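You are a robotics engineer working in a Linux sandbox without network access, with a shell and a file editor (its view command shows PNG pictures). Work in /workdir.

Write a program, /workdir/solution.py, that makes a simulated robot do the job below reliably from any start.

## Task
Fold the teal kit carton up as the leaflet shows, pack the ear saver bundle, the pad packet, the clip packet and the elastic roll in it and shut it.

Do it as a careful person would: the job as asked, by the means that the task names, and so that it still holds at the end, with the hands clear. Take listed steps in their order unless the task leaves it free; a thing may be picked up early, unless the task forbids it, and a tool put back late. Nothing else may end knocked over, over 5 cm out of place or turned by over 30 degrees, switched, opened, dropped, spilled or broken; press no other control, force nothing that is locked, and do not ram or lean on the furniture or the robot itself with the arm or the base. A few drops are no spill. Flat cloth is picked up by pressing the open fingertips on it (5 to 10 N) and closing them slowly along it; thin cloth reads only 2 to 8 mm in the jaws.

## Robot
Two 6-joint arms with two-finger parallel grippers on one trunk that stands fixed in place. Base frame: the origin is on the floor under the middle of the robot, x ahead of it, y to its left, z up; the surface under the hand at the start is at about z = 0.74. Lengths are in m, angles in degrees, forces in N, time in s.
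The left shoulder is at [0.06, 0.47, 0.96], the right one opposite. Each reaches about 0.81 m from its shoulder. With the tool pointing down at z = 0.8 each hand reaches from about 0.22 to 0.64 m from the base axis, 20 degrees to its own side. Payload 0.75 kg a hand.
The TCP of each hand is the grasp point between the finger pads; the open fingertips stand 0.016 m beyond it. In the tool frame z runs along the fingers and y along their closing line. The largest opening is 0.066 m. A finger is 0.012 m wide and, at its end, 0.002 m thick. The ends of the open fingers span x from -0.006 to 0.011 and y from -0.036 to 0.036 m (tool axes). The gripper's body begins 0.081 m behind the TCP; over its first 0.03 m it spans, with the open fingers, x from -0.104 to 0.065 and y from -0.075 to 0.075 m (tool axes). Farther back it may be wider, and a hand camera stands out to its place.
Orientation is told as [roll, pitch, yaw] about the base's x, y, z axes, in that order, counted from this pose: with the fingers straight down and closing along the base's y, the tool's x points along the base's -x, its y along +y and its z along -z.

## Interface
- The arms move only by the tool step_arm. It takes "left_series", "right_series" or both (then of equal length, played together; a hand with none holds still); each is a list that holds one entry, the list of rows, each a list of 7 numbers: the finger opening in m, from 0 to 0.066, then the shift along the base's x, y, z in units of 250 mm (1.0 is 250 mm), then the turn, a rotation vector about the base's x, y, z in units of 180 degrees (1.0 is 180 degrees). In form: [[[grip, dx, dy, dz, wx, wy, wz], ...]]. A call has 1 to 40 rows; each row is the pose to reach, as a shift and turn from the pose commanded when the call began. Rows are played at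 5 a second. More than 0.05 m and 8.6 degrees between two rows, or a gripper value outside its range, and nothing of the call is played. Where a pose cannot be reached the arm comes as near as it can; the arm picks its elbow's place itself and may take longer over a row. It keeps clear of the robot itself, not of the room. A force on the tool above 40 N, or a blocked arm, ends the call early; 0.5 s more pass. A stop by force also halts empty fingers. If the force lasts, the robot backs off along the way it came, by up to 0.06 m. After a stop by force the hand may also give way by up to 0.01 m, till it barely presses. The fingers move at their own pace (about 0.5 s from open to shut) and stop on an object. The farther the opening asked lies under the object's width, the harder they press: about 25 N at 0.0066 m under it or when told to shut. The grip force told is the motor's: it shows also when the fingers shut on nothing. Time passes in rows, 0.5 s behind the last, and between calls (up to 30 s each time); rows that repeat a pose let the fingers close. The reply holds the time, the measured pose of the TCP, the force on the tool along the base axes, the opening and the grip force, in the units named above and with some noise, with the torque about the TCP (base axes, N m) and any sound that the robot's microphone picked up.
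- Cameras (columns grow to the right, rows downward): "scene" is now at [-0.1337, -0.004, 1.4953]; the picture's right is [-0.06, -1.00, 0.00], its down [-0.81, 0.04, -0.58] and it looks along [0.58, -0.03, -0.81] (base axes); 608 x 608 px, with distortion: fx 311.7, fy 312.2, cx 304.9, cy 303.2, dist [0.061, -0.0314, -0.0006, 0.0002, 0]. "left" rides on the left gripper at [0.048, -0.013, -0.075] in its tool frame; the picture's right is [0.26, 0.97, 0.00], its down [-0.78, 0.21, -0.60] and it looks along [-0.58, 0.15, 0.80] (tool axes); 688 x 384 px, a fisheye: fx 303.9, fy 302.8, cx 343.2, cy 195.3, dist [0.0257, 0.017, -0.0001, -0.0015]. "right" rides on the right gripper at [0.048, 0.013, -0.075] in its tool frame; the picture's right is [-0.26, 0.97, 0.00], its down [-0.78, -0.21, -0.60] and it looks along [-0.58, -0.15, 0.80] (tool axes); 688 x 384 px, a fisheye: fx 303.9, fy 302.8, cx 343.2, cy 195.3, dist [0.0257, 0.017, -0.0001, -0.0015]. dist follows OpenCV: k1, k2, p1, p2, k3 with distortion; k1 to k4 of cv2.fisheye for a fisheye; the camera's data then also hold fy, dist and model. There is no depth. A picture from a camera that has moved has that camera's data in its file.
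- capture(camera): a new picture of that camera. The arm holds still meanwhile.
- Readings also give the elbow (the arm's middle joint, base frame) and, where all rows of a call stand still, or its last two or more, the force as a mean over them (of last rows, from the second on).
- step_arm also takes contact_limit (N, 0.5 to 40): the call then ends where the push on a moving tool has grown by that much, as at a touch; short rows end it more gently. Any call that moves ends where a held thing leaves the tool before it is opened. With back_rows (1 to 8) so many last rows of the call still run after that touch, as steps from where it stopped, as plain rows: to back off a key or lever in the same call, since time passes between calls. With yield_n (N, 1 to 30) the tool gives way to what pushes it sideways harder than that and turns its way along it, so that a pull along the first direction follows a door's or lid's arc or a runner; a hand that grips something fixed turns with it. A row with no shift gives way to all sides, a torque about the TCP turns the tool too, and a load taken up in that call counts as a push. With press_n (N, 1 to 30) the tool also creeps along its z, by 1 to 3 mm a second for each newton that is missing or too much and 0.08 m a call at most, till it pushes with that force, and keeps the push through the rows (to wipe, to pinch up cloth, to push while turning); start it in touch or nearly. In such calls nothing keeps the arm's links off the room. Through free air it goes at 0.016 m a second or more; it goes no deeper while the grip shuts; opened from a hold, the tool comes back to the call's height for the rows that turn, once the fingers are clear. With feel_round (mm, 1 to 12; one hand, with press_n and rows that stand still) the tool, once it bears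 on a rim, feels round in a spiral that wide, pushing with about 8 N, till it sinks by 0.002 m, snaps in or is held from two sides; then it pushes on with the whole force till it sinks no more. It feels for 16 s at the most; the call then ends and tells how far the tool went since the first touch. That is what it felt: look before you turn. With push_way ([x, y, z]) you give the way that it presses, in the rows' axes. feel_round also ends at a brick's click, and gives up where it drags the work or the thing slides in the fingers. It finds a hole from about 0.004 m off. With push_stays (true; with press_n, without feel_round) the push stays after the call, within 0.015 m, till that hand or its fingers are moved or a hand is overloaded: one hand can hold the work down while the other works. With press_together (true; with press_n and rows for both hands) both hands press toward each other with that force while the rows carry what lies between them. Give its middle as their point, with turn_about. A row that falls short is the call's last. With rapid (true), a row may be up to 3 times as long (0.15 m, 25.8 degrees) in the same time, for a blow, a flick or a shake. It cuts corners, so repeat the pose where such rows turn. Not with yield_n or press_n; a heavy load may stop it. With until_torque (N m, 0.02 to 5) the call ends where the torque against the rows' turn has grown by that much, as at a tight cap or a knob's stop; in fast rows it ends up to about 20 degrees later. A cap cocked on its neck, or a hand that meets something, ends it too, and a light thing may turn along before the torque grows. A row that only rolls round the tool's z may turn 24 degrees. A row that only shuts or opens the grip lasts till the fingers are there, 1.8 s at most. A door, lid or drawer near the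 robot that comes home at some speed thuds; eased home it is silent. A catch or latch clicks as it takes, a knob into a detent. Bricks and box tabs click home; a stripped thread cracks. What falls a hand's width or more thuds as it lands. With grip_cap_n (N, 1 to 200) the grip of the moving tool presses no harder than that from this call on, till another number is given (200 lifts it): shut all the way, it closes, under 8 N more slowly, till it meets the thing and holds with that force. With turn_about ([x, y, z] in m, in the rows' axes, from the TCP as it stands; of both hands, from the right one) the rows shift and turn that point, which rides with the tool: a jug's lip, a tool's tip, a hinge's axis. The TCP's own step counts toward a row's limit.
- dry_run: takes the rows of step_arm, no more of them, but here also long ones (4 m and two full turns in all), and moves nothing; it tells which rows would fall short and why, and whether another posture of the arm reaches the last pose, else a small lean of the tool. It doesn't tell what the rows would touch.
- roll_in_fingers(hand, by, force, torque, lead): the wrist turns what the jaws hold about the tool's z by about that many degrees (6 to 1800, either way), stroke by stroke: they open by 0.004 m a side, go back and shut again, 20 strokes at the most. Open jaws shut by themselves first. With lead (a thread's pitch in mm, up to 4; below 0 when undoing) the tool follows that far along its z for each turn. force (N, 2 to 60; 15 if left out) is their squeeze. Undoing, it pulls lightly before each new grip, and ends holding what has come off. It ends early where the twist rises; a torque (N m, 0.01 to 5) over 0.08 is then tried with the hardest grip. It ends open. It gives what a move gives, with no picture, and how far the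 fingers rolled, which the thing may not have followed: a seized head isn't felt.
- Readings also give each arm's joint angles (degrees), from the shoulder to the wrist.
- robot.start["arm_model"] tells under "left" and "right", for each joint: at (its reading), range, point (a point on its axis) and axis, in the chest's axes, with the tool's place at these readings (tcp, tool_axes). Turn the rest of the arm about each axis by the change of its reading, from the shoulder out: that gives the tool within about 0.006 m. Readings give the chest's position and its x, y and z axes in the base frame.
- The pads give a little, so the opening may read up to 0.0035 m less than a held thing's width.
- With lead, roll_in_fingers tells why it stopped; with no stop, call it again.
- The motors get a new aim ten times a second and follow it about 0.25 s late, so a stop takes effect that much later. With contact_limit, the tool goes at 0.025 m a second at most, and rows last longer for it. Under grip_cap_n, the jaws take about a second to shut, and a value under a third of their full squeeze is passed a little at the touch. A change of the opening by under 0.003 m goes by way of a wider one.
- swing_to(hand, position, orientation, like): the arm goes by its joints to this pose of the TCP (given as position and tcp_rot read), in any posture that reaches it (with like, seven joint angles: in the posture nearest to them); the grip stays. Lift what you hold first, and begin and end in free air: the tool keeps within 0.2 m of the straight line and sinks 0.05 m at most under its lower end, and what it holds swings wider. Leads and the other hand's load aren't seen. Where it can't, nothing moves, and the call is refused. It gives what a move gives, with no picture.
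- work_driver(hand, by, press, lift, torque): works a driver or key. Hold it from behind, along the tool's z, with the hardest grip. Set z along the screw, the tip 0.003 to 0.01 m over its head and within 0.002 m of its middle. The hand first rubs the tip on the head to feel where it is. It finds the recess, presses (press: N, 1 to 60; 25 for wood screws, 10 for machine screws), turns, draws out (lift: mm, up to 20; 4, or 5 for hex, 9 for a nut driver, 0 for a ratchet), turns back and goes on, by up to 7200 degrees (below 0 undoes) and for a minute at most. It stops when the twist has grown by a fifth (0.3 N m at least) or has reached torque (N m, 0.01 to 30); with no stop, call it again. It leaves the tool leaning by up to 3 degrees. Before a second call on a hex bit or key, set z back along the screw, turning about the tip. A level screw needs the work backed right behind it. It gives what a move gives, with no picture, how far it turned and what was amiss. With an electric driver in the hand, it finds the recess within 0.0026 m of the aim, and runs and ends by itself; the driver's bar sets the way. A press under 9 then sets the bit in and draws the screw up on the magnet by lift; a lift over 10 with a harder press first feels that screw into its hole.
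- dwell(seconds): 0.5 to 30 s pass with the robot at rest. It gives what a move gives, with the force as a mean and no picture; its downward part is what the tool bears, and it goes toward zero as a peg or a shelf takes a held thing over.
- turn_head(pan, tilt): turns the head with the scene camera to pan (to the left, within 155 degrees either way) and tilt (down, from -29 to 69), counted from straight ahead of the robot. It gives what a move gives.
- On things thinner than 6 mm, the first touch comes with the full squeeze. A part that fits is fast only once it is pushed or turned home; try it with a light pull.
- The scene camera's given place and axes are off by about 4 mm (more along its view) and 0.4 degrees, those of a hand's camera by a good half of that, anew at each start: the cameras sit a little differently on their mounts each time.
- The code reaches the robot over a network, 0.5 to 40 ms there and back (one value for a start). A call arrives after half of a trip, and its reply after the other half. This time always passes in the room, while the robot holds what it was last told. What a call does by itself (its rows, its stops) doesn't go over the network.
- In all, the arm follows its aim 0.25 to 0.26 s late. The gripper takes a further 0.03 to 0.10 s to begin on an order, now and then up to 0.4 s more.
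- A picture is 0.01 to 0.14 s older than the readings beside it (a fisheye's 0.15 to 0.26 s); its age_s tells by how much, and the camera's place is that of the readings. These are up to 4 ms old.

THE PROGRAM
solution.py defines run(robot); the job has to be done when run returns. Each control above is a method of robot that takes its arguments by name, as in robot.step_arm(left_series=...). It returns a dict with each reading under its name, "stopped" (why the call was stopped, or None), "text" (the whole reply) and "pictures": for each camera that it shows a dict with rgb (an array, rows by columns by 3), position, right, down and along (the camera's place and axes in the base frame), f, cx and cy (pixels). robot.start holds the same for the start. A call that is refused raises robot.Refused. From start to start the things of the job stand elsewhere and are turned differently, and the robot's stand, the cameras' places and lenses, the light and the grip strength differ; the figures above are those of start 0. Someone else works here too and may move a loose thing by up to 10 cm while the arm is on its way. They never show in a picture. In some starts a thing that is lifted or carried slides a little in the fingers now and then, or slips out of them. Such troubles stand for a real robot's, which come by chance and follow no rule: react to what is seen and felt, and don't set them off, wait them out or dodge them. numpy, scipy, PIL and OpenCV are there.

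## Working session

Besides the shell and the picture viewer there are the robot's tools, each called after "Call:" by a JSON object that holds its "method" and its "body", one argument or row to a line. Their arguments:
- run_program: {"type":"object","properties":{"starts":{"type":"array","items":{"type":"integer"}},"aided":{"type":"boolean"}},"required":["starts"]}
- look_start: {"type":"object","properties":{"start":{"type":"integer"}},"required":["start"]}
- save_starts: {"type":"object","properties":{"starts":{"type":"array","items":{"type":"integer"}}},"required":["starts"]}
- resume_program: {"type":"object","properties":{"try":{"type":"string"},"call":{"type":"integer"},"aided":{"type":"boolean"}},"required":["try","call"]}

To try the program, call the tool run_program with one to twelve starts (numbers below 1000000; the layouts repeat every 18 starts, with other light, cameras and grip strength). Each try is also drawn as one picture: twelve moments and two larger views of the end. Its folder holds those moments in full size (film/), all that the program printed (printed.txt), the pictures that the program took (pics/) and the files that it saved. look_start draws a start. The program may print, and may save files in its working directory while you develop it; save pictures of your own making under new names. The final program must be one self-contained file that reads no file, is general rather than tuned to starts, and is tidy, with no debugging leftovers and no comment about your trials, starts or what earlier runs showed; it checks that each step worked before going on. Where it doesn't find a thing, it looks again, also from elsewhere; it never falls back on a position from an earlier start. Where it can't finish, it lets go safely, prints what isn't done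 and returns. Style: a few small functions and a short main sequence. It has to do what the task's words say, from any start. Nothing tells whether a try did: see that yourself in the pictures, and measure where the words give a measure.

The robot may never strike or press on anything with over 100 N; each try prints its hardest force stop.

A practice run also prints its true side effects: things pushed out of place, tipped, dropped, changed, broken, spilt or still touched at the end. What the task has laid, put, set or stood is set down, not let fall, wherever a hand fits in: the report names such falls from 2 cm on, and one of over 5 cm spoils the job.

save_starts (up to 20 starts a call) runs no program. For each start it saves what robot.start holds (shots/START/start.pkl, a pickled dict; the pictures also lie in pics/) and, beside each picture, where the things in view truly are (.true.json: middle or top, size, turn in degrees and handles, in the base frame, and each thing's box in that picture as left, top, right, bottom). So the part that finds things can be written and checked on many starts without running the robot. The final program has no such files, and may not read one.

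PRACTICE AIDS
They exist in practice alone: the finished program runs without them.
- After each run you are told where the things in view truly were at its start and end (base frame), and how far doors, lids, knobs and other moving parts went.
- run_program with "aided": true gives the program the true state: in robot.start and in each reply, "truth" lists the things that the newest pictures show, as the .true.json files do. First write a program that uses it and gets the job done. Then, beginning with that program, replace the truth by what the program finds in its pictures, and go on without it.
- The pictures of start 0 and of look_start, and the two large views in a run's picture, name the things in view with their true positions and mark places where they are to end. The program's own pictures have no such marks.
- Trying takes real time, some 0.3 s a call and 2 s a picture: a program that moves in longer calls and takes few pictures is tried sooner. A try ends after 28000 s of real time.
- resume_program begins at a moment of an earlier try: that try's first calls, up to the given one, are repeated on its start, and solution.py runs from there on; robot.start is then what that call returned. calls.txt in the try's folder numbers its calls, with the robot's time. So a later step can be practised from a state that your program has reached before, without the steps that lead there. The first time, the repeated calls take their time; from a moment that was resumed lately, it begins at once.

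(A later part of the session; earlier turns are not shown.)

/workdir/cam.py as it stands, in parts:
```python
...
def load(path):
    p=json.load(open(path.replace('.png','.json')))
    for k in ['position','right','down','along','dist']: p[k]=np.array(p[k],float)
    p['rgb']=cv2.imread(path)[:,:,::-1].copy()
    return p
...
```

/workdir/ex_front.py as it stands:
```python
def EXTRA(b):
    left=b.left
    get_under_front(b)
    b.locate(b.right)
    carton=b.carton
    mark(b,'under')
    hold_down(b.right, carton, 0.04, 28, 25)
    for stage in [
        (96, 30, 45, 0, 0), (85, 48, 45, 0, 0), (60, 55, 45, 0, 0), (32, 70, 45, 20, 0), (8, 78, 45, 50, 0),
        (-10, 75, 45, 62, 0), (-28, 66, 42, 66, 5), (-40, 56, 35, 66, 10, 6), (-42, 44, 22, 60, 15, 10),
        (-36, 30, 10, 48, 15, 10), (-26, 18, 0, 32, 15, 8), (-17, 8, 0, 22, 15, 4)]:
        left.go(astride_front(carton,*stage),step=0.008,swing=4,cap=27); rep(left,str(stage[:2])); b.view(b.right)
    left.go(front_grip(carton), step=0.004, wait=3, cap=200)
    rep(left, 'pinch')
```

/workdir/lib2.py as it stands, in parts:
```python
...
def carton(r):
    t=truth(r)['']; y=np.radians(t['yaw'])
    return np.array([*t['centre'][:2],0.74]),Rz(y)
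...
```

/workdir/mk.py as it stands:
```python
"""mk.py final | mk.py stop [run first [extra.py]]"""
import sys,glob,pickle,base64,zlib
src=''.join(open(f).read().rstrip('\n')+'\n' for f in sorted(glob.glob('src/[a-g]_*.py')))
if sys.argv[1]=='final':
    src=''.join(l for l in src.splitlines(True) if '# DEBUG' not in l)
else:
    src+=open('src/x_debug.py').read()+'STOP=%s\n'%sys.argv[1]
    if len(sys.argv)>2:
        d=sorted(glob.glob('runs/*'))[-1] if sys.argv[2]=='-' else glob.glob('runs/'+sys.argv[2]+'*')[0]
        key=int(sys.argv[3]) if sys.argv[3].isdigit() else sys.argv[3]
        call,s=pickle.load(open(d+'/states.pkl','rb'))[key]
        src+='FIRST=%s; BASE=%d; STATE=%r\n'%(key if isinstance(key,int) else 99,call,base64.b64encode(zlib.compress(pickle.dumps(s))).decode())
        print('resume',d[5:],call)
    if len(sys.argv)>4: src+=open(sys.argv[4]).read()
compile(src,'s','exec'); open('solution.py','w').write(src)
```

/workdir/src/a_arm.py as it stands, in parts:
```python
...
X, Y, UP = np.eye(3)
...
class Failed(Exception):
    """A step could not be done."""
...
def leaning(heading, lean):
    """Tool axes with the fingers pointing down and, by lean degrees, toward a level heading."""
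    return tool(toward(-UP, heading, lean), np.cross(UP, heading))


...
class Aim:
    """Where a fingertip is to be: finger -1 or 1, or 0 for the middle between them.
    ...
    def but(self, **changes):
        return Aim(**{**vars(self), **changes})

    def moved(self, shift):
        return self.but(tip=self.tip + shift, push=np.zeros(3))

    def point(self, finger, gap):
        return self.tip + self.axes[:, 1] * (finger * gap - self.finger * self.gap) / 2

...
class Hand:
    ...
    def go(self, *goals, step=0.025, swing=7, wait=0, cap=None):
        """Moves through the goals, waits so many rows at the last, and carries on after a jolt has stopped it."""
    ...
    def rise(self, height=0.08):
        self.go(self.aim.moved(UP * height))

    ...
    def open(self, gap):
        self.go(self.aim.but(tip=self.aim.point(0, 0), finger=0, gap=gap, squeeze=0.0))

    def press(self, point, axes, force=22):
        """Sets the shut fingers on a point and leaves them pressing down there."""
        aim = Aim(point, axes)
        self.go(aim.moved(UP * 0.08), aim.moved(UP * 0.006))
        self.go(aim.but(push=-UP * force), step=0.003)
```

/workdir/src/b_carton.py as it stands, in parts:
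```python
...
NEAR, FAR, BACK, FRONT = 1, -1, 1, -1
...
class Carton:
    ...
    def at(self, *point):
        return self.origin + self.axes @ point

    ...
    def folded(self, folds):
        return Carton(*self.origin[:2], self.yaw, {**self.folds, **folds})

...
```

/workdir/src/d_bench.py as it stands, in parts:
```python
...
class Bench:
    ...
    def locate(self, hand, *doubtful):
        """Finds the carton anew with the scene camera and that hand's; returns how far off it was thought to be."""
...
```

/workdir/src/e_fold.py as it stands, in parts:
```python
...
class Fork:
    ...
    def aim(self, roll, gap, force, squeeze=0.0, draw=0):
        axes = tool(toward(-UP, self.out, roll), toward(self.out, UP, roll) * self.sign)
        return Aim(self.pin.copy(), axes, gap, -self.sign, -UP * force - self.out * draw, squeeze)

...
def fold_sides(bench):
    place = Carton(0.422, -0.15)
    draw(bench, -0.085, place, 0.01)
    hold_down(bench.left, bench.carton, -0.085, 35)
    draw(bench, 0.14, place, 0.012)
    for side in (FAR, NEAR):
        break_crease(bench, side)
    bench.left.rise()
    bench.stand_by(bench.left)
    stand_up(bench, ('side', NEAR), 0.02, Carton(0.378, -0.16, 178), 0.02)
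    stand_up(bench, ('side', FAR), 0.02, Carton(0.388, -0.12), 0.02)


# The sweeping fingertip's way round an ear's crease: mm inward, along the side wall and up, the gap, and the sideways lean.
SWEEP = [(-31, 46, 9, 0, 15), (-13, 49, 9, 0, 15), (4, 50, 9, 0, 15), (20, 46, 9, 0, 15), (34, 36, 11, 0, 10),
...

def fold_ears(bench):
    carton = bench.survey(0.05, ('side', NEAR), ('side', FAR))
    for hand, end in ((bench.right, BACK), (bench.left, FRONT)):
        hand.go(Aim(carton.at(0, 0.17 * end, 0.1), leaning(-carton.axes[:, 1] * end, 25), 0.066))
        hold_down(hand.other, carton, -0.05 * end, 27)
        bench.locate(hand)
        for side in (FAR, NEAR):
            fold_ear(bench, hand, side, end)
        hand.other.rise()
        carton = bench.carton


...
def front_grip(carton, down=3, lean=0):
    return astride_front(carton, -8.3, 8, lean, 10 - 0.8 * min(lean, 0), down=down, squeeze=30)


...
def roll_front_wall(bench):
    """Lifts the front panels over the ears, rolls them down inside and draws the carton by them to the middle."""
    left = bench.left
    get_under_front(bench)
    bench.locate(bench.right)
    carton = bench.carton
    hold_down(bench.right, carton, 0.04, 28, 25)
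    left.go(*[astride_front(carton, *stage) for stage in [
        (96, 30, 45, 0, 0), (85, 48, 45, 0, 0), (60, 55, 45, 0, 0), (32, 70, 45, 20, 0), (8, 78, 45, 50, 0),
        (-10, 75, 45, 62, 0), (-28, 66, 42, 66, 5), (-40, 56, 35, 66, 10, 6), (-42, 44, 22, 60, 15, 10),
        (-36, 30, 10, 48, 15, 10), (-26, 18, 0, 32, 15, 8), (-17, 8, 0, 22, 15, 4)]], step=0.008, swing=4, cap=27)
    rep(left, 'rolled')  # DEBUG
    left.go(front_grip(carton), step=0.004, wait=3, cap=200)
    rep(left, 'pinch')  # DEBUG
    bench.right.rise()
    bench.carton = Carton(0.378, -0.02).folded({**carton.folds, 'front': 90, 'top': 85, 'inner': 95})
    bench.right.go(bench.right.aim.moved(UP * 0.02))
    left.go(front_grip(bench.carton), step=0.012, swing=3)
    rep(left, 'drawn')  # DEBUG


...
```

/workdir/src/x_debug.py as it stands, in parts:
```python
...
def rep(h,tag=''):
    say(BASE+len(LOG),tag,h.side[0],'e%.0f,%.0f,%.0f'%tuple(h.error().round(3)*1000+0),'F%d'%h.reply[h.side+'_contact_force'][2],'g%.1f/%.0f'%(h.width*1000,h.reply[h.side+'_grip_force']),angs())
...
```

```bash
cd /workdir; python3 - <<'E'
s=open('src/e_fold.py').read()
a=s.index("# The sweeping fingertip"); b=s.index("def fold_ears(")
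s=s[:a]+'''# The inner fingertip's way at an ear: mm inward from its crease and along the side wall, and the gap. First the outer
# finger bends the ear square; then the inner one gets behind it and pinches it against the side wall.
BEND = [(38, 40, 62), (62, 42, 62), (80, 38, 62), (94, 27, 62), (101, 12, 62), (101, 0, 62)]
PINCH = [(92, 30, 62), (72, 54, 62), (24, 54, 62), (30, 32, 62), (38, 18, 62), (42, 5, 62), (41, -10, 56), (35, -22, 44),
         (26, -27, 31), (16, -28, 19), (7, -28, 9)]


def fold_ear(bench, hand, side, end):
    """Folds an ear right round, so that it springs back to square."""
    def aims(way):
        return [Aim(bench.carton.at((98.3 - across) * side / 1000, (98.3 + along) * end / 1000, 0.018),
                    leaning(-bench.carton.axes[:, 1] * end, 35), gap / 1000, -side * end) for across, along, gap in way]

    for _ in range(3):
        bend, pinch = aims(BEND), aims(PINCH)
        hand.go(bend[0].moved(UP * 0.065), bend[0])
        hand.go(*bend[1:], step=0.012)
        rep(hand, 'ear bent')  # DEBUG
        hand.go(*pinch, pinch[-1].but(squeeze=0.005), step=0.012, wait=1, cap=27)
        rep(hand, 'ear over')  # DEBUG
        pinched = hand.width > 0.005
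        hand.go(*pinch[:-8:-1], pinch[-7].moved(UP * 0.065))
        rep(hand, 'ear rest')  # DEBUG
        if pinched:
            bench.carton = bench.carton.folded({('ear', side, end): 92})
            return
        bench.locate(hand, ('ear', side, end))
    raise Failed('an ear would not fold')


'''+s[b:]
open('src/e_fold.py','w').write(s)
E
python3 mk.py 5 074 4 ex_front.py
```

```text
resume 074_start108 167
```

Call:
{"method": "resume_program", "body": {
  "try": "074_start108",
  "call": 167,
  "aided": true
}}

```text
start 108: the program ran to its end; ended at 442 s after 75 calls; force stops 0; side effects: kit box is still touched; kit box front is still touched; kit box inner is still touched; picture: runs/078_start108/film.png
truly, at the start (base frame, m): teal kit carton middle [0.444, -0.228, 0.741], turned 170.0 degrees; ear saver bundle middle [0.297, 0.033, 0.75], turned 141.0 degrees; teal kit carton inside top [0.444, -0.23, 0.743], turned 170.0 degrees; pad packet middle [0.518, 0.07, 0.751], turned 31.0 degrees; clip packet middle [0.508, 0.167, 0.751], turned -26.0 degrees; elastic roll middle [0.254, 0.193, 0.75], turned -111.0 degrees; wide pad middle [0.245, 0.28, 0.749], turned -85.0 degrees; shield visor middle [0.499, 0.39, 0.82], turned -93.0 degrees; chin guard middle [0.391, 0.39, 0.747], turned -88.0 degrees; wide pad middle [0.245, 0.35, 0.749], turned -88.0 degrees; teal kit carton inner wall middle [0.478, -0.044, 0.741], turned to 0.0 degrees (shut 90.0, open 0.0); teal kit carton right side middle [0.323, -0.206, 0.741], turned to 0.0 degrees (shut 90.0, open 0.0); teal kit carton right front ear middle [0.346, -0.081, 0.741], turned to -0.0 degrees (shut 90.0, open 0.0); teal kit carton wall top middle [0.472, -0.073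, 0.741], turned to -0.0 degrees (shut 90.0, open 0.0); temple pad middle [0.3, 0.415, 0.749], turned -86.0 degrees; teal kit carton front wall middle [0.467, -0.102, 0.741], turned to -0.0 degrees (shut 90.0, open 0.0)
truly, at the end (base frame, m): teal kit carton middle [0.381, -0.124, 0.741], turned 179.0 degrees; ear saver bundle middle [0.31, 0.185, 0.75], turned 91.0 degrees; teal kit carton inside top [0.381, -0.126, 0.743], turned 179.0 degrees; pad packet middle [0.443, 0.189, 0.751], turned -90.0 degrees; clip packet middle [0.508, 0.167, 0.751], turned -26.0 degrees; elastic roll middle [0.254, 0.193, 0.75], turned -111.0 degrees; teal kit carton wall top middle [0.383, -0.023, 0.798], turned to 5.9 degrees (shut 90.0, open 0.0); teal kit carton inner wall middle [0.382, -0.045, 0.786], turned to 120.2 degrees (shut 90.0, open 0.0); teal kit carton front wall middle [0.383, -0.023, 0.768], turned to 90.1 degrees (shut 90.0, open 0.0); teal kit carton right front ear middle [0.314, -0.026, 0.77], turned to 92.5 degrees (shut 90.0, open 0.0); teal kit carton back wall middle [0.38, -0.253, 0.741], turned to 0.1 degrees (shut 90.0, open 0.0); teal kit carton left back ear middle [0.446, -0.222, 0.767], turned to 92.6 degrees (shut 90.0, open 0.0); teal kit carton left front ear middle [0.449, -0.033, 0.767], turned to 101.0 degrees (shut 90.0, open 0.0); teal kit carton right back ear middle [0.311, -0.22, 0.77], turned to 92.1 degrees (shut 90.0, open 0.0); teal kit carton left side middle [0.477, -0.126, 0.768], turned to 92.0 degrees (shut 90.0, open 0.0); teal kit carton right side middle [0.283, -0.123, 0.768], turned to 86.6 degrees (shut 90.0, open 0.0)
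truly, parts that move: teal kit carton inner wall turns from 90 (shut) to 0 (open) degrees: 0 at the start, 0 to 120.2 on the way, 120.2 at the end; teal kit carton right side turns from 90 (shut) to 0 (open) degrees: 0 at the start, 0 to 90.9 on the way, 86.6 at the end; teal kit carton right front ear turns from 90 (shut) to 0 (open) degrees: -0 at the start, -11.4 to 172 on the way, 92.5 at the end; teal kit carton wall top turns from 90 (shut) to 0 (open) degrees: -0 at the start, -0.1 to 90.5 on the way, 5.9 at the end; teal kit carton front wall turns from 90 (shut) to 0 (open) degrees: -0 at the start, -0 to 90.1 on the way, 90.1 at the end; teal kit carton left side turns from 90 (shut) to 0 (open) degrees: 84.5 at the start, 83.5 to 92 on the way, 92 at the end; teal kit carton left back ear turns from 90 (shut) to 0 (open) degrees: -5.4 at the start, -5.4 to 172 on the way, 92.6 at the end; teal kit carton left front ear turns from 90 (shut) to 0 (open) degrees: -5.1 at the start, -5.1 to 172 on the way, 101 at the end
```

```bash
cd /workdir; cat $(ls -d runs/*|tail -1)/out.txt
```

```text
172 see 385,-122/179.7 err -5,-3/-0.3 rs=84(85) ls=84(84) rbe=1(-12)
175 hold l e1,2,0 F15 g0.0/6 ls=84 lbe=-5 lfe=-5 rs=85 rbe=-12 rfe=-11 C390,-119,741/180/0
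177 see 385,-123/179.7 err -5,-4/-0.3 rfe=1(-11)
179 ear bent r e0,-1,0 F-1 g61.9/0 lbe=90 
180 ear over r e-1,0,0 F0 g6.0/11 ls=87 lbe=172 
181 ear rest r e0,0,-2 F-1 g62.1/0 ls=84 lbe=93 
183 ear bent r e-1,-2,-2 F0 g62.1/0 rbe=89 
184 ear over r e0,0,-1 F0 g6.0/11 rs=89 rbe=172 
185 ear rest r e1,0,-1 F-3 g62.1/0 rs=86 rbe=92 
189 hold r e-2,-1,0 F17 g0.0/25 C385,-112,741/181/0
191 see 380,-113/180.0 err -5,-1/-1.0
193 ear bent l e1,1,0 F-2 g61.9/0 lfe=89 
194 ear over l e0,0,1 F-1 g5.7/11 ls=88 lfe=172 
195 ear rest l e-1,0,-2 F-2 g62.4/0 ls=84 lfe=94 
197 ear bent l e0,1,0 F0 g62.4/0 rfe=90 
198 ear over l e1,0,0 F0 g6.0/11 rs=88 rfe=172 
199 ear rest l e0,0,-2 F-2 g62.4/0 rs=85 rfe=92 
== mark 5 call 201 t 392.3 C381,-116,741/181/0
205 see 376,-118/179.9 err -5,-2/-1.1
209 under l e3,5,-2 F1 g0.0/1 rs=83 C381,-118,757/179/7
214 see 377,-122/179.0 err -4,-1/-1.0
== mark under call 215 t 415.0 fw=3 rs=87 wt=2 iw=2 C381,-122,744/180/1
217 hold r e-1,-2,0 F18 g0.0/0 fw=5 C381,-123,741/180/0
218 (96, 30) l e-2,5,-8 F-3 g0.0/1 fw=8 wt=7 iw=6 
220 (85, 48) l e-1,6,-5 F0 g0.0/1 fw=13 wt=15 iw=14 
222 (60, 55) l e3,3,-1 F0 g0.0/1 wt=46 
224 (32, 70) l e3,3,0 F0 g19.8/0 fw=30 wt=60 
226 (8, 78) l e3,2,2 F1 g49.7/0 fw=49 iw=12 
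228 (-10, 75) l e3,1,4 F0 g61.9/0 fw=59 wt=68 
230 (-28, 66) l e2,-1,5 F2 g65.8/0 fw=72 wt=76 
232 (-40, 56) l e2,2,0 F2 g66.0/0 ls=90 lfe=104 fw=78 rs=89 wt=90 rfe=95 iw=13 
234 (-42, 44) l e3,2,8 F14 g60.1/1 ls=92 lfe=106 fw=79 rs=91 wt=88 rfe=97 iw=20 
236 (-36, 30) l e3,-4,22 F19 g48.1/0 rfe=96 iw=22 
238 (-26, 18) l e3,-10,28 F20 g37.4/19 lfe=105 fw=86 rs=87 wt=26 rfe=92 iw=95 
240 (-17, 8) l e3,-14,36 F24 g34.6/23 fw=89 wt=16 iw=107 
242 pinch l e3,-15,36 F19 g28.9/33 lfe=101 wt=6 iw=120 
```

```bash
cd /workdir; python3 - <<'E'
s=open('src/e_fold.py').read()
s=s.replace('''(16, -28, 19), (7, -28, 9)]''','''(16, -28, 19), (5, -28, 5)]''')
s=s.replace('''"""Folds an ear right round, so that it springs back to square."""''','''"""Folds an ear so far round that it springs back to square, or at the front, where it must not stand inward, to less."""''')
s=s.replace("aims(BEND), aims(PINCH)","aims(BEND), aims(PINCH if end == BACK else PINCH[:-1])")
s=s.replace("hand.go(*pinch, pinch[-1].but(squeeze=0.005), step=0.012, wait=1, cap=27)","hand.go(*pinch, step=0.012, wait=2, cap=27)")
s=s.replace('''        pinched = hand.width > 0.005
        hand.go(*pinch[:-8:-1], pinch[-7].moved(UP * 0.065))
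        rep(hand, 'ear rest')  # DEBUG
        if pinched:
            bench.carton = bench.carton.folded({('ear', side, end): 92})
            return
        bench.locate(hand, ('ear', side, end))
''','''        hand.go(*pinch[:3:-1], pinch[3].moved(UP * 0.075))
        rep(hand, 'ear rest')  # DEBUG
        bench.carton = bench.carton.folded({ear: 88})
        bench.locate(hand, ear)
        if bench.carton.folds[ear] > 68:
            return
''').replace('''    def aims(way):
        return [Aim(bench''','''    ear = 'ear', side, end

    def aims(way):
        return [Aim(bench''')
old=s[s.index("        (-10, 75, 45, 62, 0), (-28"):s.index("]], step=0.008, swing=4, cap=27)")]
new='''        (-10, 77, 45, 60, 0), (-26, 75, 44, 58, 5), (-42, 72, 42, 54, 10), (-46, 58, 27, 50, 15, 3), (-45, 44, 15, 45, 15, 10),
        (-37, 30, 5, 36, 15, 10), (-26, 18, 0, 26, 15, 8), (-17, 8, 0, 18, 15, 4)'''
s=s.replace(old,new)
open('src/e_fold.py','w').write(s)
e=open('ex_front.py').read(); assert old in e
open('ex_front.py','w').write(e.replace(old,new))
E
python3 mk.py 5 074 4 ex_front.py
```

```text
resume 074_start108 167
```

Call:
{"method": "resume_program", "body": {
  "try": "074_start108",
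  "call": 167,
  "aided": true
}}

```text
start 108: the program ran to its end; ended at 446 s after 85 calls; force stops 0; side effects: kit box is still touched; kit box front is still touched; kit box inner is still touched; picture: runs/079_start108/film.png
truly, at the start (base frame, m): teal kit carton middle [0.444, -0.228, 0.741], turned 170.0 degrees; ear saver bundle middle [0.297, 0.033, 0.75], turned 141.0 degrees; teal kit carton inside top [0.444, -0.23, 0.743], turned 170.0 degrees; pad packet middle [0.518, 0.07, 0.751], turned 31.0 degrees; clip packet middle [0.508, 0.167, 0.751], turned -26.0 degrees; elastic roll middle [0.254, 0.193, 0.75], turned -111.0 degrees; wide pad middle [0.245, 0.28, 0.749], turned -85.0 degrees; shield visor middle [0.499, 0.39, 0.82], turned -93.0 degrees; chin guard middle [0.391, 0.39, 0.747], turned -88.0 degrees; wide pad middle [0.245, 0.35, 0.749], turned -88.0 degrees; teal kit carton inner wall middle [0.478, -0.044, 0.741], turned to 0.0 degrees (shut 90.0, open 0.0); teal kit carton right side middle [0.323, -0.206, 0.741], turned to 0.0 degrees (shut 90.0, open 0.0); teal kit carton right front ear middle [0.346, -0.081, 0.741], turned to -0.0 degrees (shut 90.0, open 0.0); teal kit carton wall top middle [0.472, -0.073, 0.741], turned to -0.0 degrees (shut 90.0, open 0.0); temple pad middle [0.3, 0.415, 0.749], turned -86.0 degrees; teal kit carton front wall middle [0.467, -0.102, 0.741], turned to -0.0 degrees (shut 90.0, open 0.0)
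truly, at the end (base frame, m): teal kit carton middle [0.38, -0.126, 0.741], turned 179.0 degrees; ear saver bundle middle [0.31, 0.185, 0.75], turned 91.0 degrees; teal kit carton inside top [0.38, -0.128, 0.743], turned 179.0 degrees; pad packet middle [0.443, 0.189, 0.751], turned -90.0 degrees; clip packet middle [0.508, 0.167, 0.751], turned -26.0 degrees; elastic roll middle [0.254, 0.193, 0.75], turned -111.0 degrees; teal kit carton front wall middle [0.381, -0.024, 0.768], turned to 90.0 degrees (shut 90.0, open 0.0); teal kit carton inner wall middle [0.381, -0.031, 0.771], turned to 110.8 degrees (shut 90.0, open 0.0); teal kit carton wall top middle [0.381, -0.028, 0.796], turned to 69.3 degrees (shut 90.0, open 0.0); teal kit carton right front ear middle [0.313, -0.027, 0.769], turned to 89.6 degrees (shut 90.0, open 0.0); teal kit carton back wall middle [0.378, -0.254, 0.741], turned to 0.1 degrees (shut 90.0, open 0.0); teal kit carton left back ear middle [0.447, -0.223, 0.769], turned to 93.1 degrees (shut 90.0, open 0.0); teal kit carton right back ear middle [0.311, -0.223, 0.769], turned to 90.7 degrees (shut 90.0, open 0.0); teal kit carton left front ear middle [0.449, -0.028, 0.769], turned to 89.6 degrees (shut 90.0, open 0.0); teal kit carton left side middle [0.477, -0.127, 0.768], turned to 88.3 degrees (shut 90.0, open 0.0); teal kit carton right side middle [0.283, -0.125, 0.768], turned to 88.3 degrees (shut 90.0, open 0.0)
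truly, parts that move: teal kit carton inner wall turns from 90 (shut) to 0 (open) degrees: 0 at the start, 0 to 110.8 on the way, 110.8 at the end; teal kit carton right side turns from 90 (shut) to 0 (open) degrees: 0 at the start, 0 to 90.4 on the way, 88.3 at the end; teal kit carton right front ear turns from 90 (shut) to 0 (open) degrees: -0 at the start, -11.4 to 151.5 on the way, 89.6 at the end; teal kit carton wall top turns from 90 (shut) to 0 (open) degrees: -0 at the start, -0.1 to 69.3 on the way, 69.3 at the end; teal kit carton front wall turns from 90 (shut) to 0 (open) degrees: -0 at the start, -0 to 91.5 on the way, 90 at the end; teal kit carton left side turns from 90 (shut) to 0 (open) degrees: 84.5 at the start, 80.7 to 88.3 on the way, 88.3 at the end; teal kit carton left back ear turns from 90 (shut) to 0 (open) degrees: -5.4 at the start, -5.4 to 172 on the way, 93.1 at the end; teal kit carton left front ear turns from 90 (shut) to 0 (open) degrees: -5.1 at the start, -5.1 to 150.6 on the way, 89.6 at the end
```

```bash
cd /workdir; cat $(ls -d runs/*|tail -1)/out.txt
```

```text
172 see 384,-123/179.7 err -6,-4/-0.3 rs=84(85) ls=84(84) rbe=1(-12)
175 hold l e0,2,0 F15 g0.0/6 ls=84 lbe=-5 lfe=-5 rs=85 rbe=-12 rfe=-11 C390,-119,741/180/0
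177 see 385,-123/179.7 err -5,-4/-0.3 rfe=1(-11)
179 ear bent r e0,-1,0 F-1 g61.9/0 lbe=90 
180 ear over r e-1,-1,1 F0 g5.5/30 ls=87 lbe=172 
181 ear rest r e0,-1,-2 F-3 g61.9/0 ls=84 lbe=93 
183 see 385,-122/179.8 err -5,-4/-0.2 rfe=1(-11) lbe=93(93)
185 ear bent r e1,0,-1 F-1 g61.9/0 rbe=92 
186 ear over r e0,-1,-1 F0 g6.2/4 rs=90 rbe=172 
187 ear rest r e0,0,-1 F-2 g61.6/0 rs=85 rbe=91 
189 see 385,-120/179.9 err -4,-2/-0.1 rbe=90(91) rfe=-1(-11)
193 hold r e0,0,0 F15 g0.0/11 C386,-111,741/181/0
195 see 380,-112/180.2 err -6,-1/-0.8
197 ear bent l e1,2,0 F0 g61.9/0 lfe=89 
198 ear over l e1,1,2 F0 g19.5/1 lfe=151 
199 ear rest l e1,0,-2 F-1 g62.1/0 ls=83 lfe=81 
201 see 381,-113/179.9 err -4,-2/-1.1 lfe=82(81)
203 ear bent l e1,1,0 F0 g62.1/0 rfe=90 
204 ear over l e1,0,0 F0 g19.0/1 rfe=152 
205 ear rest l e0,-1,-2 F-3 g62.4/0 rfe=81 
207 see 379,-110/180.3 err -6,1/-0.7 rfe=83(81)
== mark 5 call 209 t 393.7 C381,-115,741/181/0
213 see 375,-118/180.2 err -6,-3/-0.8
217 under l e5,5,-1 F0 g0.0/0 rs=83 C381,-119,756/179/7
222 see 375,-124/179.2 err -4,-1/-0.8
== mark under call 223 t 416.4 fw=3 rs=87 wt=2 iw=2 C379,-123,744/180/1
225 hold r e-1,0,0 F19 g0.0/25 fw=5 C379,-124,741/180/0
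226 (96, 30) l e0,6,-6 F-4 g0.0/0 fw=8 wt=7 iw=6 
228 (85, 48) l e1,5,-3 F-1 g0.0/0 fw=12 wt=17 iw=14 
230 (60, 55) l e3,3,-1 F0 g0.0/0 fw=13 wt=46 C380,-126,741/179/0
232 (32, 70) l e3,4,0 F0 g20.0/0 fw=30 wt=58 
234 (8, 78) l e3,2,2 F0 g49.9/0 fw=50 rs=85 rfe=83 iw=11 
236 (-10, 77) l e2,0,3 F1 g60.1/0 ls=81 lfe=83 fw=62 wt=63 rfe=85 
238 (-26, 75) l e2,1,3 F0 g58.5/2 lfe=86 fw=74 rfe=87 
240 (-42, 72) l e2,-1,3 F0 g54.3/0 lfe=100 fw=90 wt=57 rfe=96 iw=9 
242 (-46, 58) l e3,1,4 F4 g50.4/0 ls=84 lfe=102 wt=59 rfe=102 iw=27 
244 (-45, 44) l e-3,6,-9 F3 g45.8/1 ls=86 lfe=89 fw=87 rs=86 wt=64 rfe=89 iw=68 
246 (-37, 30) l e-4,3,-10 F0 g36.1/2 iw=88 
248 (-26, 18) l e-5,0,-5 F1 g26.8/2 fw=89 iw=100 
250 (-17, 8) l e-5,-2,0 F0 g18.2/1 ls=88 rs=88 iw=108 
252 pinch l e-4,-4,-1 F0 g8.1/33 wt=69 iw=111 
```

```bash
cd /workdir; sed -i 's/Carton(0.378, -0.16, 178), 0.02)/Carton(0.378, -0.16, 178), 0.017)/; s/Carton(0.388, -0.12), 0.02)/Carton(0.388, -0.12), 0.017)/; s/BEND = \[(38, 40, 62)/BEND = [(34, 40, 62)/' src/e_fold.py; python3 mk.py 9 079 5
```

```text
resume 079_start108 209
```

Call:
{"method": "resume_program", "body": {
  "try": "079_start108",
  "call": 209,
  "aided": true
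}}

```text
start 108: the program ran to its end; ended at 470 s after 36 calls; force stops 0; side effects: kit box front is still touched; kit box inner is still touched; picture: runs/080_start108/film.png
truly, at the start (base frame, m): teal kit carton middle [0.444, -0.228, 0.741], turned 170.0 degrees; ear saver bundle middle [0.297, 0.033, 0.75], turned 141.0 degrees; teal kit carton inside top [0.444, -0.23, 0.743], turned 170.0 degrees; pad packet middle [0.518, 0.07, 0.751], turned 31.0 degrees; clip packet middle [0.508, 0.167, 0.751], turned -26.0 degrees; elastic roll middle [0.254, 0.193, 0.75], turned -111.0 degrees; wide pad middle [0.245, 0.28, 0.749], turned -85.0 degrees; shield visor middle [0.499, 0.39, 0.82], turned -93.0 degrees; chin guard middle [0.391, 0.39, 0.747], turned -88.0 degrees; wide pad middle [0.245, 0.35, 0.749], turned -88.0 degrees; teal kit carton inner wall middle [0.478, -0.044, 0.741], turned to 0.0 degrees (shut 90.0, open 0.0); teal kit carton right side middle [0.323, -0.206, 0.741], turned to 0.0 degrees (shut 90.0, open 0.0); teal kit carton right front ear middle [0.346, -0.081, 0.741], turned to -0.0 degrees (shut 90.0, open 0.0); teal kit carton wall top middle [0.472, -0.073, 0.741], turned to -0.0 degrees (shut 90.0, open 0.0); temple pad middle [0.3, 0.415, 0.749], turned -86.0 degrees; teal kit carton front wall middle [0.467, -0.102, 0.741], turned to -0.0 degrees (shut 90.0, open 0.0)
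truly, at the end (base frame, m): teal kit carton middle [0.382, -0.018, 0.742], turned -179.0 degrees; ear saver bundle middle [0.31, 0.185, 0.75], turned 91.0 degrees; teal kit carton inside top [0.382, -0.02, 0.743], turned -179.0 degrees; pad packet middle [0.443, 0.189, 0.751], turned -90.0 degrees; clip packet middle [0.508, 0.167, 0.751], turned -26.0 degrees; elastic roll middle [0.254, 0.193, 0.75], turned -111.0 degrees; teal kit carton front wall middle [0.381, 0.083, 0.768], turned to 90.0 degrees (shut 90.0, open 0.0); teal kit carton inner wall middle [0.381, 0.077, 0.771], turned to 109.8 degrees (shut 90.0, open 0.0); teal kit carton wall top middle [0.381, 0.08, 0.796], turned to 70.4 degrees (shut 90.0, open 0.0); teal kit carton right front ear middle [0.313, 0.079, 0.769], turned to 89.6 degrees (shut 90.0, open 0.0); teal kit carton right back ear middle [0.315, -0.117, 0.77], turned to 90.7 degrees (shut 90.0, open 0.0); teal kit carton back wall middle [0.384, -0.146, 0.742], turned to -0.4 degrees (shut 90.0, open 0.0); teal kit carton right side middle [0.285, -0.019, 0.768], turned to 88.3 degrees (shut 90.0, open 0.0); teal kit carton left side middle [0.479, -0.017, 0.769], turned to 88.3 degrees (shut 90.0, open 0.0); teal kit carton lid middle [0.386, -0.269, 0.742], turned to 0.0 degrees (shut 90.0, open 0.0); wide pad middle [0.245, 0.28, 0.749], turned -85.0 degrees
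truly, parts that move: teal kit carton inner wall turns from 90 (shut) to 0 (open) degrees: 0 at the start, 0 to 110.3 on the way, 109.8 at the end; teal kit carton right side turns from 90 (shut) to 0 (open) degrees: 0 at the start, 0 to 90.4 on the way, 88.3 at the end; teal kit carton right front ear turns from 90 (shut) to 0 (open) degrees: -0 at the start, -11.4 to 151.5 on the way, 89.6 at the end; teal kit carton wall top turns from 90 (shut) to 0 (open) degrees: -0 at the start, -0.1 to 72.7 on the way, 70.4 at the end; teal kit carton front wall turns from 90 (shut) to 0 (open) degrees: -0 at the start, -0 to 90.5 on the way, 90 at the end; teal kit carton left side turns from 90 (shut) to 0 (open) degrees: 84.5 at the start, 82.6 to 88.5 on the way, 88.3 at the end; teal kit carton left back ear turns from 90 (shut) to 0 (open) degrees: -5.4 at the start, -5.4 to 172 on the way, 93.2 at the end; teal kit carton left front ear turns from 90 (shut) to 0 (open) degrees: -5.1 at the start, -5.1 to 150.6 on the way, 89.6 at the end
```

```bash
cd /workdir; cat $(ls -d runs/*|tail -1)/out.txt
```

```text
215 see 376,-117/180.2 err -5,-2/-0.8
219 under l e4,5,-1 F1 g0.0/0 rfe=81 lbe=93 rbe=91 ls=83 rs=83 lfe=80 C381,-118,756/180/7
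224 see 376,-123/179.4 err -4,-1/-0.6
226 hold r e-1,0,0 F15 g0.0/25 wt=2 fw=5 rs=87 iw=2 C380,-123,741/180/0
227 rolled l e-3,-3,1 F1 g17.9/1 rfe=90 ls=88 wt=68 fw=89 rs=88 iw=103 lfe=90 C381,-125,741/180/0
228 pinch l e-3,-4,1 F-1 g8.1/32 wt=70 iw=110 
231 drawn l e-1,-2,1 F1 g8.1/34 C385,-19,742/181/0
== mark 6 call 232 t 441.6 
234 hold r e-1,-1,0 F15 g0.0/26 
235 shear l e-1,-4,-1 F2 g11.4/33 wt=73 iw=108 
236 back l e-1,-1,0 F7 g8.1/33 wt=70 iw=110 
237 shear l e-1,-4,-3 F4 g11.7/33 wt=73 iw=107 
238 back l e-2,-1,-2 F10 g8.1/33 wt=71 iw=109 
239 shear l e-2,-4,-4 F5 g11.7/33 C383,-18,741/181/0
240 back l e-3,-1,-2 F9 g8.1/33 
241 shear l e-3,-4,-4 F7 g11.7/33 
242 back l e-3,-1,-2 F13 g8.1/33 
243 shear l e-3,-4,-4 F7 g11.7/32 
244 back l e-3,-1,-2 F14 g8.1/33 
FAILED the tabs would not click home
```

```bash
cd /workdir; ls old; grep -n "def roll_front" -A62 old/d_fold_v3.py | cut -c1-170; grep -l SOUND runs/*/out.txt runs/*/printed.txt | tr '\n' ' '; for f in $(grep -l SOUND runs/*/out.txt | tail -3); do echo $f; grep -B5 -A3 SOUND $f | head -24; done
```

```text
c_see_v1.py
d_fold_v1.py
d_fold_v2.py
d_fold_v3.py
e1.py
e10.py
e11.py
e12.py
e13.py
e14.py
e15.py
e16.py
e17.py
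e18.py
e19.py
e2.py
e20.py
e3.py
e4.py
e5.py
e6.py
e7.py
e8.py
e9.py
e_fold_v4.py
m_close.py
x_debug_v1.py
runs/039_start7/out.txt runs/039_start7/out.txt
6 lean -4 l e-2,1,-0 F-6,13,8 g8.6/29 iw=105 wt=75 C371,-128,741/182/0
7 lean -8 l e-1,-0,-1 F-11,23,7 g9.6/29 iw=103 wt=78 C371,-128,742/182/0
8 lean -12 l e-0,-1,-0 F-12,28,6 g12.2/29 C372,-128,743/182/1
SHORT 5 ['row 1 (row 1: joint 2 at its end (1 is at the shoulder); short by 0.007 m and 2.0 degrees)']
9 lean -16 l e-0,-2,-1 F3,-8,7 g12.2/29 wt=79 C372,-128,742/182/1
   SOUND 10 heard click, click
10 lean 0 l e-1,2,-1 F1,-2,13 g8.4/29 iw=101 C372,-128,742/182/0
11 open l e-1,2,-2 F-1,-0,0 g50.2/0 
12  l e-1,2,-2 F-1,-0,0 g50.2/0 
```

```bash
cd /workdir; cat runs/039_start7/out.txt; grep -l "lean %d" old/*.py; cat $(grep -l "lean %d" old/e[0-9]*.py | tail -1); python3 - <<'E'
import pickle,glob
for d in sorted(glob.glob('/workdir/runs/0[2-4]*')):
    try: s,L=pickle.load(open(d+'/log.pkl','rb'))
    except Exception: continue
    h=[(i,r['heard']) for i,(n,k,r) in enumerate(L,1) if 'heard' in r]
    if h: print(d[-12:],h)
E
```

```text
5 lean 0 l e0,0,1 F4,-8,9 g8.2/29 fw=90 iw=110 wt=71 rfe=90 lfe=90 rbe=70 lbe=60 ls=90 rs=90 C373,-130,741/182/0
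6 lean -4 l e-2,1,-0 F-6,13,8 g8.6/29 iw=105 wt=75 C371,-128,741/182/0
7 lean -8 l e-1,-0,-1 F-11,23,7 g9.6/29 iw=103 wt=78 C371,-128,742/182/0
8 lean -12 l e-0,-1,-0 F-12,28,6 g12.2/29 C372,-128,743/182/1
SHORT 5 ['row 1 (row 1: joint 2 at its end (1 is at the shoulder); short by 0.007 m and 2.0 degrees)']
9 lean -16 l e-0,-2,-1 F3,-8,7 g12.2/29 wt=79 C372,-128,742/182/1
   SOUND 10 heard click, click
10 lean 0 l e-1,2,-1 F1,-2,13 g8.4/29 iw=101 C372,-128,742/182/0
11 open l e-1,2,-2 F-1,-0,0 g50.2/0 
12  l e-1,2,-2 F-1,-0,0 g50.2/0 
old/e16.py
OFF={'left':[0.84,-0.27,0.21,-1.79,1.38,1.02],'right':[1.4,0.0,0.1,-2.74,-0.84,0.5]}
def run(robot):
    try: main(robot)
    finally: save(robot)
def keyf(H,n,sx):
    def key(phi,d,dz=0,F=0,g=0.066,gc=None,I=0):
        c,s=np.cos(np.radians(phi)),np.sin(np.radians(phi))
        k=K(H-n*d+UP*dz,frame(n*s-UP*c,(n*c+UP*s)*sx),g,-sx,-UP*F-n*I)
        if gc is not None: k['g']=gc
        return k
    return key
def main(robot):
    b=Bot(robot,OFF); h='right'
    b.swing('right',K([0.34,-0.15,0.88],rpy(0,0,65)))
    b.pic('right'); b.r=robot.dwell(seconds=0.5)
    o,C=carton(b.r); key=keyf(o+C@[0.0965,0.02,0.003],C[:,0],1)
    b.go(h,key(0,0.04,0.07),key(0,0.04,0.004)); b.go(h,key(0,0.046,0.003),key(0,0.046,0,16),v=0.003); b.rep(h,'down')
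    for a in (20,42): b.go(h,key(a,0.046,0,16),w=4); b.rep(h,'lean %d'%a)
    for g in (0.045,0.03,0.02,0.012,0.006):
        b.go(h,key(42,0.048,0,16,g,g-0.006),v=0.003,hold=2,grip_cap_n=200); b.rep(h,'close %g'%g)
        if b.r['stopped']: break
    b.pic('right')
    b.go(h,*[key(42,0.048,0,8,g) for g in (0.02,0.035,0.05,0.066)],key(0,0.042,0.003),key(0,0.04,0.08)); b.rep(h,'up')
    o,C=carton(b.r); key=keyf(o+C@[-0.0965,0.06,0.003],-C[:,0],-1); d=0.006
    b.go(h,key(-3.2,d,0.08),key(-3.2,d,0.005))
    for i in range(3):
        b.go(h,key(-3.2,d,0,20),v=0.002,w=4)
        b.go(h,key(-3.2,d,0,20,0.058,0.045),grip_cap_n=9); b.rep(h,'pinch'); g=b.r['right_width']
        for a in (10,13,16,20,25,32,45):
            b.go(h,key(a,d,0,20,g,g-0.006),w=4,grip_cap_n=12); b.rep(h,'roll %d'%a)
            if b.r['right_grip_force']<3: break
            g=b.r['right_width']
        b.go(h,key(a/3,d,0,15,g,g-0.003)) if b.r['right_grip_force']>3 else 0
        b.go(h,key(a/3 if b.r['right_grip_force']>3 else a,d,0,15)); b.rep(h,'open')
        if a==45: break
    b.go(h,key(0,d,0.003),key(0,d,0.08)); b.rep(h,'up')Traceback (most recent call last):
  File "<stdin>", line 5, in <module>
ValueError: too many values to unpack (expected 3)
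```

```bash
cd /workdir; cat > ex.py <<'E'
def EXTRA(b):
    left,carton=b.left,b.carton
    for g in (0.012,0.02,0.04):
        left.go(left.aim.but(tip=left.aim.point(0,0),finger=0,gap=g,squeeze=0.0,push=np.zeros(3)),cap=7); rep(left,'open')
    left.rise(0.075)
    b.locate(left); carton=b.carton
    left.press(carton.at(0.0, -0.097, 0.058), leaning(carton.axes[:, 1], 0), 10); rep(left,'10')
    for f in (15,20,25,30,34):
        if left.clicks<2: left.go(left.aim.but(push=-UP*f)); rep(left,str(f))
    left.rise(0.03); rep(left,'up')
E
python3 mk.py 6 079 5 ex.py
```

```text
resume 079_start108 209
```

Call:
{"method": "resume_program", "body": {
  "try": "079_start108",
  "call": 209,
  "aided": true
}}

```text
start 108: the program ran to its end; ended at 464 s after 37 calls; force stops 0; side effects: none; picture: runs/081_start108/film.png
truly, at the start (base frame, m): teal kit carton middle [0.444, -0.228, 0.741], turned 170.0 degrees; ear saver bundle middle [0.297, 0.033, 0.75], turned 141.0 degrees; teal kit carton inside top [0.444, -0.23, 0.743], turned 170.0 degrees; pad packet middle [0.518, 0.07, 0.751], turned 31.0 degrees; clip packet middle [0.508, 0.167, 0.751], turned -26.0 degrees; elastic roll middle [0.254, 0.193, 0.75], turned -111.0 degrees; wide pad middle [0.245, 0.28, 0.749], turned -85.0 degrees; shield visor middle [0.499, 0.39, 0.82], turned -93.0 degrees; chin guard middle [0.391, 0.39, 0.747], turned -88.0 degrees; wide pad middle [0.245, 0.35, 0.749], turned -88.0 degrees; teal kit carton inner wall middle [0.478, -0.044, 0.741], turned to 0.0 degrees (shut 90.0, open 0.0); teal kit carton right side middle [0.323, -0.206, 0.741], turned to 0.0 degrees (shut 90.0, open 0.0); teal kit carton right front ear middle [0.346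, -0.081, 0.741], turned to -0.0 degrees (shut 90.0, open 0.0); teal kit carton wall top middle [0.472, -0.073, 0.741], turned to -0.0 degrees (shut 90.0, open 0.0); temple pad middle [0.3, 0.415, 0.749], turned -86.0 degrees; teal kit carton front wall middle [0.467, -0.102, 0.741], turned to -0.0 degrees (shut 90.0, open 0.0)
truly, at the end (base frame, m): teal kit carton middle [0.378, -0.009, 0.742], turned -179.0 degrees; ear saver bundle middle [0.31, 0.185, 0.75], turned 91.0 degrees; teal kit carton inside top [0.378, -0.01, 0.743], turned -179.0 degrees; pad packet middle [0.443, 0.189, 0.751], turned -90.0 degrees; clip packet middle [0.508, 0.167, 0.751], turned -26.0 degrees; elastic roll middle [0.254, 0.193, 0.75], turned -111.0 degrees; teal kit carton inner wall middle [0.376, 0.105, 0.8], turned to 70.6 degrees (shut 90.0, open 0.0); teal kit carton wall top middle [0.376, 0.128, 0.785], turned to 33.1 degrees (shut 90.0, open 0.0); teal kit carton front wall middle [0.376, 0.11, 0.762], turned to 49.3 degrees (shut 90.0, open 0.0); teal kit carton left front ear middle [0.446, 0.094, 0.771], turned to 82.7 degrees (shut 90.0, open 0.0); teal kit carton right front ear middle [0.307, 0.091, 0.77], turned to 84.0 degrees (shut 90.0, open 0.0); teal kit carton back wall middle [0.38, -0.137, 0.742], turned to -0.0 degrees (shut 90.0, open 0.0); teal kit carton left back ear middle [0.449, -0.105, 0.771], turned to 92.7 degrees (shut 90.0, open 0.0); teal kit carton right back ear middle [0.31, -0.108, 0.77], turned to 90.2 degrees (shut 90.0, open 0.0); teal kit carton lid middle [0.381, -0.26, 0.741], turned to 0.0 degrees (shut 90.0, open 0.0); teal kit carton left side middle [0.477, -0.007, 0.768], turned to 84.7 degrees (shut 90.0, open 0.0)
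truly, parts that move: teal kit carton inner wall turns from 90 (shut) to 0 (open) degrees: 0 at the start, 0 to 123 on the way, 70.6 at the end; teal kit carton right side turns from 90 (shut) to 0 (open) degrees: 0 at the start, 0 to 89.6 on the way, 88.6 at the end; teal kit carton right front ear turns from 90 (shut) to 0 (open) degrees: -0 at the start, -0 to 90 on the way, 84 at the end; teal kit carton wall top turns from 90 (shut) to 0 (open) degrees: -0 at the start, -0.1 to 59.8 on the way, 33.1 at the end; teal kit carton front wall turns from 90 (shut) to 0 (open) degrees: -0 at the start, -0 to 90.6 on the way, 49.3 at the end; teal kit carton left back ear turns from 90 (shut) to 0 (open) degrees: 93.3 at the start, 92.7 to 93.3 on the way, 92.7 at the end; teal kit carton right back ear turns from 90 (shut) to 0 (open) degrees: 90.8 at the start, 90.2 to 90.8 on the way, 90.2 at the end; teal kit carton back wall turns from 90 (shut) to 0 (open) degrees: 0 at the start, -2.5 to 0.8 on the way, -0 at the end
```

```bash
cd /workdir; cat $(ls -d runs/*|tail -1)/out.txt
```

```text
215 see 376,-118/180.2 err -5,-3/-0.8
219 under l e3,6,-1 F2 g0.0/0 rfe=81 lbe=93 rbe=91 ls=83 rs=83 lfe=80 C381,-118,756/180/6
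224 see 376,-123/179.3 err -5,-2/-0.7
226 hold r e-1,0,0 F16 g0.0/26 wt=2 fw=5 rs=87 iw=2 C380,-123,741/180/0
227 rolled l e-1,-8,24 F18 g26.8/22 rfe=90 ls=85 wt=38 fw=89 rs=85 iw=108 lfe=90 
228 pinch l e1,-5,21 F15 g8.3/32 ls=88 wt=55 fw=91 rs=88 iw=123 C382,-125,741/179/0
231 drawn l e3,-14,21 F14 g8.1/31 bw=-2 wt=60 iw=120 C385,-32,746/180/3
== mark 6 call 232 t 441.3 
233 open l e3,-7,12 F3 g12.7/3 bw=-0 wt=52 C385,-22,741/180/0
234 open l e3,-6,12 F0 g20.3/1 wt=50 iw=114 C385,-19,742/180/0
235 open l e3,-7,12 F0 g40.3/0 wt=46 fw=88 iw=104 
238 see 378,-19/179.6 err -3,-3/-0.4 fw=88(51) wt=83(33) iw=93(71)
240 10 l e0,0,2 F9 g0.0/12 rfe=84 wt=36 fw=49 iw=82 lfe=84 C381,-16,742/180/0
241 15 l e0,0,1 F12 g0.0/12 
242 20 l e0,0,1 F16 g0.0/12 
243 25 l e0,0,1 F20 g0.0/11 iw=83 
244 30 l e0,1,0 F20 g0.0/12 rfe=86 lfe=86 
245 34 l e0,1,0 F23 g0.0/12 bw=-2 
246 up l e1,0,-1 F0 g0.0/12 rfe=84 bw=-0 ls=85 wt=33 iw=71 lfe=83 C378,-9,742/181/0
```

```bash
cd /workdir; sed -i 's/, 0.017)/, 0.0135)/' src/e_fold.py; python3 - <<'E'
for f in ('src/e_fold.py','ex_front.py'):
    s=open(f).read()
    s=s.replace("(60, 55, 45, 0, 0), (32, 70, 45, 20, 0), (8, 78, 45, 50, 0),","(60, 52, 45, 0, 0), (42, 48, 45, 0, 0), (30, 46, 45, 0, 0), (28, 62, 45, 20, 0), (8, 74, 45, 50, 0),")
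    open(f,'w').write(s)
E
cat >> ex_front.py <<'E'
    for force in (12, 18, 24):
        if left.clicks < 2:
            left.go(front_grip(carton, force, -12), swing=3); rep(left, 'shear')
            left.go(front_grip(carton, force + 4), swing=3, wait=2); rep(left, 'back')
E
python3 mk.py 5 054 3 ex_front.py
```

```text
resume 054_start108 59
```

Call:
{"method": "resume_program", "body": {
  "try": "054_start108",
  "call": 59,
  "aided": true
}}

```text
start 108: the program ran to its end; ended at 452 s after 193 calls; force stops 0; side effects: kit box is still touched; kit box inner is still touched; picture: runs/082_start108/film.png
truly, at the start (base frame, m): teal kit carton middle [0.444, -0.228, 0.741], turned 170.0 degrees; ear saver bundle middle [0.297, 0.033, 0.75], turned 141.0 degrees; teal kit carton inside top [0.444, -0.23, 0.743], turned 170.0 degrees; pad packet middle [0.518, 0.07, 0.751], turned 31.0 degrees; clip packet middle [0.508, 0.167, 0.751], turned -26.0 degrees; elastic roll middle [0.254, 0.193, 0.75], turned -111.0 degrees; wide pad middle [0.245, 0.28, 0.749], turned -85.0 degrees; shield visor middle [0.499, 0.39, 0.82], turned -93.0 degrees; chin guard middle [0.391, 0.39, 0.747], turned -88.0 degrees; wide pad middle [0.245, 0.35, 0.749], turned -88.0 degrees; teal kit carton inner wall middle [0.478, -0.044, 0.741], turned to 0.0 degrees (shut 90.0, open 0.0); teal kit carton right side middle [0.323, -0.206, 0.741], turned to 0.0 degrees (shut 90.0, open 0.0); teal kit carton right front ear middle [0.346, -0.081, 0.741], turned to -0.0 degrees (shut 90.0, open 0.0); teal kit carton wall top middle [0.472, -0.073, 0.741], turned to -0.0 degrees (shut 90.0, open 0.0); temple pad middle [0.3, 0.415, 0.749], turned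 -86.0 degrees; teal kit carton front wall middle [0.467, -0.102, 0.741], turned to -0.0 degrees (shut 90.0, open 0.0)
truly, at the end (base frame, m): teal kit carton middle [0.362, -0.125, 0.741], turned -180.0 degrees; ear saver bundle middle [0.31, 0.185, 0.75], turned 91.0 degrees; teal kit carton inside top [0.362, -0.127, 0.743], turned -180.0 degrees; pad packet middle [0.443, 0.189, 0.751], turned -90.0 degrees; clip packet middle [0.508, 0.167, 0.751], turned -26.0 degrees; elastic roll middle [0.254, 0.193, 0.75], turned -111.0 degrees; teal kit carton inner wall middle [0.362, -0.003, 0.744], turned to 25.7 degrees (shut 90.0, open 0.0); teal kit carton front wall middle [0.362, 0.003, 0.741], turned to -0.0 degrees (shut 90.0, open 0.0); teal kit carton wall top middle [0.362, 0.026, 0.743], turned to 154.2 degrees (shut 90.0, open 0.0); teal kit carton right front ear middle [0.29, -0.038, 0.771], turned to 109.9 degrees (shut 90.0, open 0.0); teal kit carton back wall middle [0.363, -0.254, 0.741], turned to 0.1 degrees (shut 90.0, open 0.0); teal kit carton right back ear middle [0.292, -0.223, 0.771], turned to 90.8 degrees (shut 90.0, open 0.0); teal kit carton left back ear middle [0.436, -0.222, 0.774], turned to 93.1 degrees (shut 90.0, open 0.0); teal kit carton left front ear middle [0.436, -0.022, 0.774], turned to 81.1 degrees (shut 90.0, open 0.0); teal kit carton right side middle [0.263, -0.126, 0.768], turned to 83.6 degrees (shut 90.0, open 0.0); teal kit carton left side middle [0.465, -0.125, 0.768], turned to 77.5 degrees (shut 90.0, open 0.0)
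truly, parts that move: teal kit carton inner wall turns from 90 (shut) to 0 (open) degrees: 0 at the start, -0.1 to 25.7 on the way, 25.7 at the end; teal kit carton right side turns from 90 (shut) to 0 (open) degrees: 0 at the start, 0 to 151.7 on the way, 83.6 at the end; teal kit carton right front ear turns from 90 (shut) to 0 (open) degrees: -0 at the start, -41.1 to 152.7 on the way, 109.9 at the end; teal kit carton wall top turns from 90 (shut) to 0 (open) degrees: -0 at the start, -0.1 to 157.7 on the way, 154.2 at the end; teal kit carton front wall turns from 90 (shut) to 0 (open) degrees: -0 at the start, -0.1 to 14.2 on the way, -0 at the end; teal kit carton right lid wing turns from 90 (shut) to 0 (open) degrees: 0 at the start, 0 to 0.2 on the way, 0.2 at the end; teal kit carton right back ear turns from 90 (shut) to 0 (open) degrees: 0 at the start, -41.5 to 172 on the way, 90.8 at the end; teal kit carton back wall turns from 90 (shut) to 0 (open) degrees: -0 at the start, -0.9 to 0.8 on the way, 0.1 at the end
```

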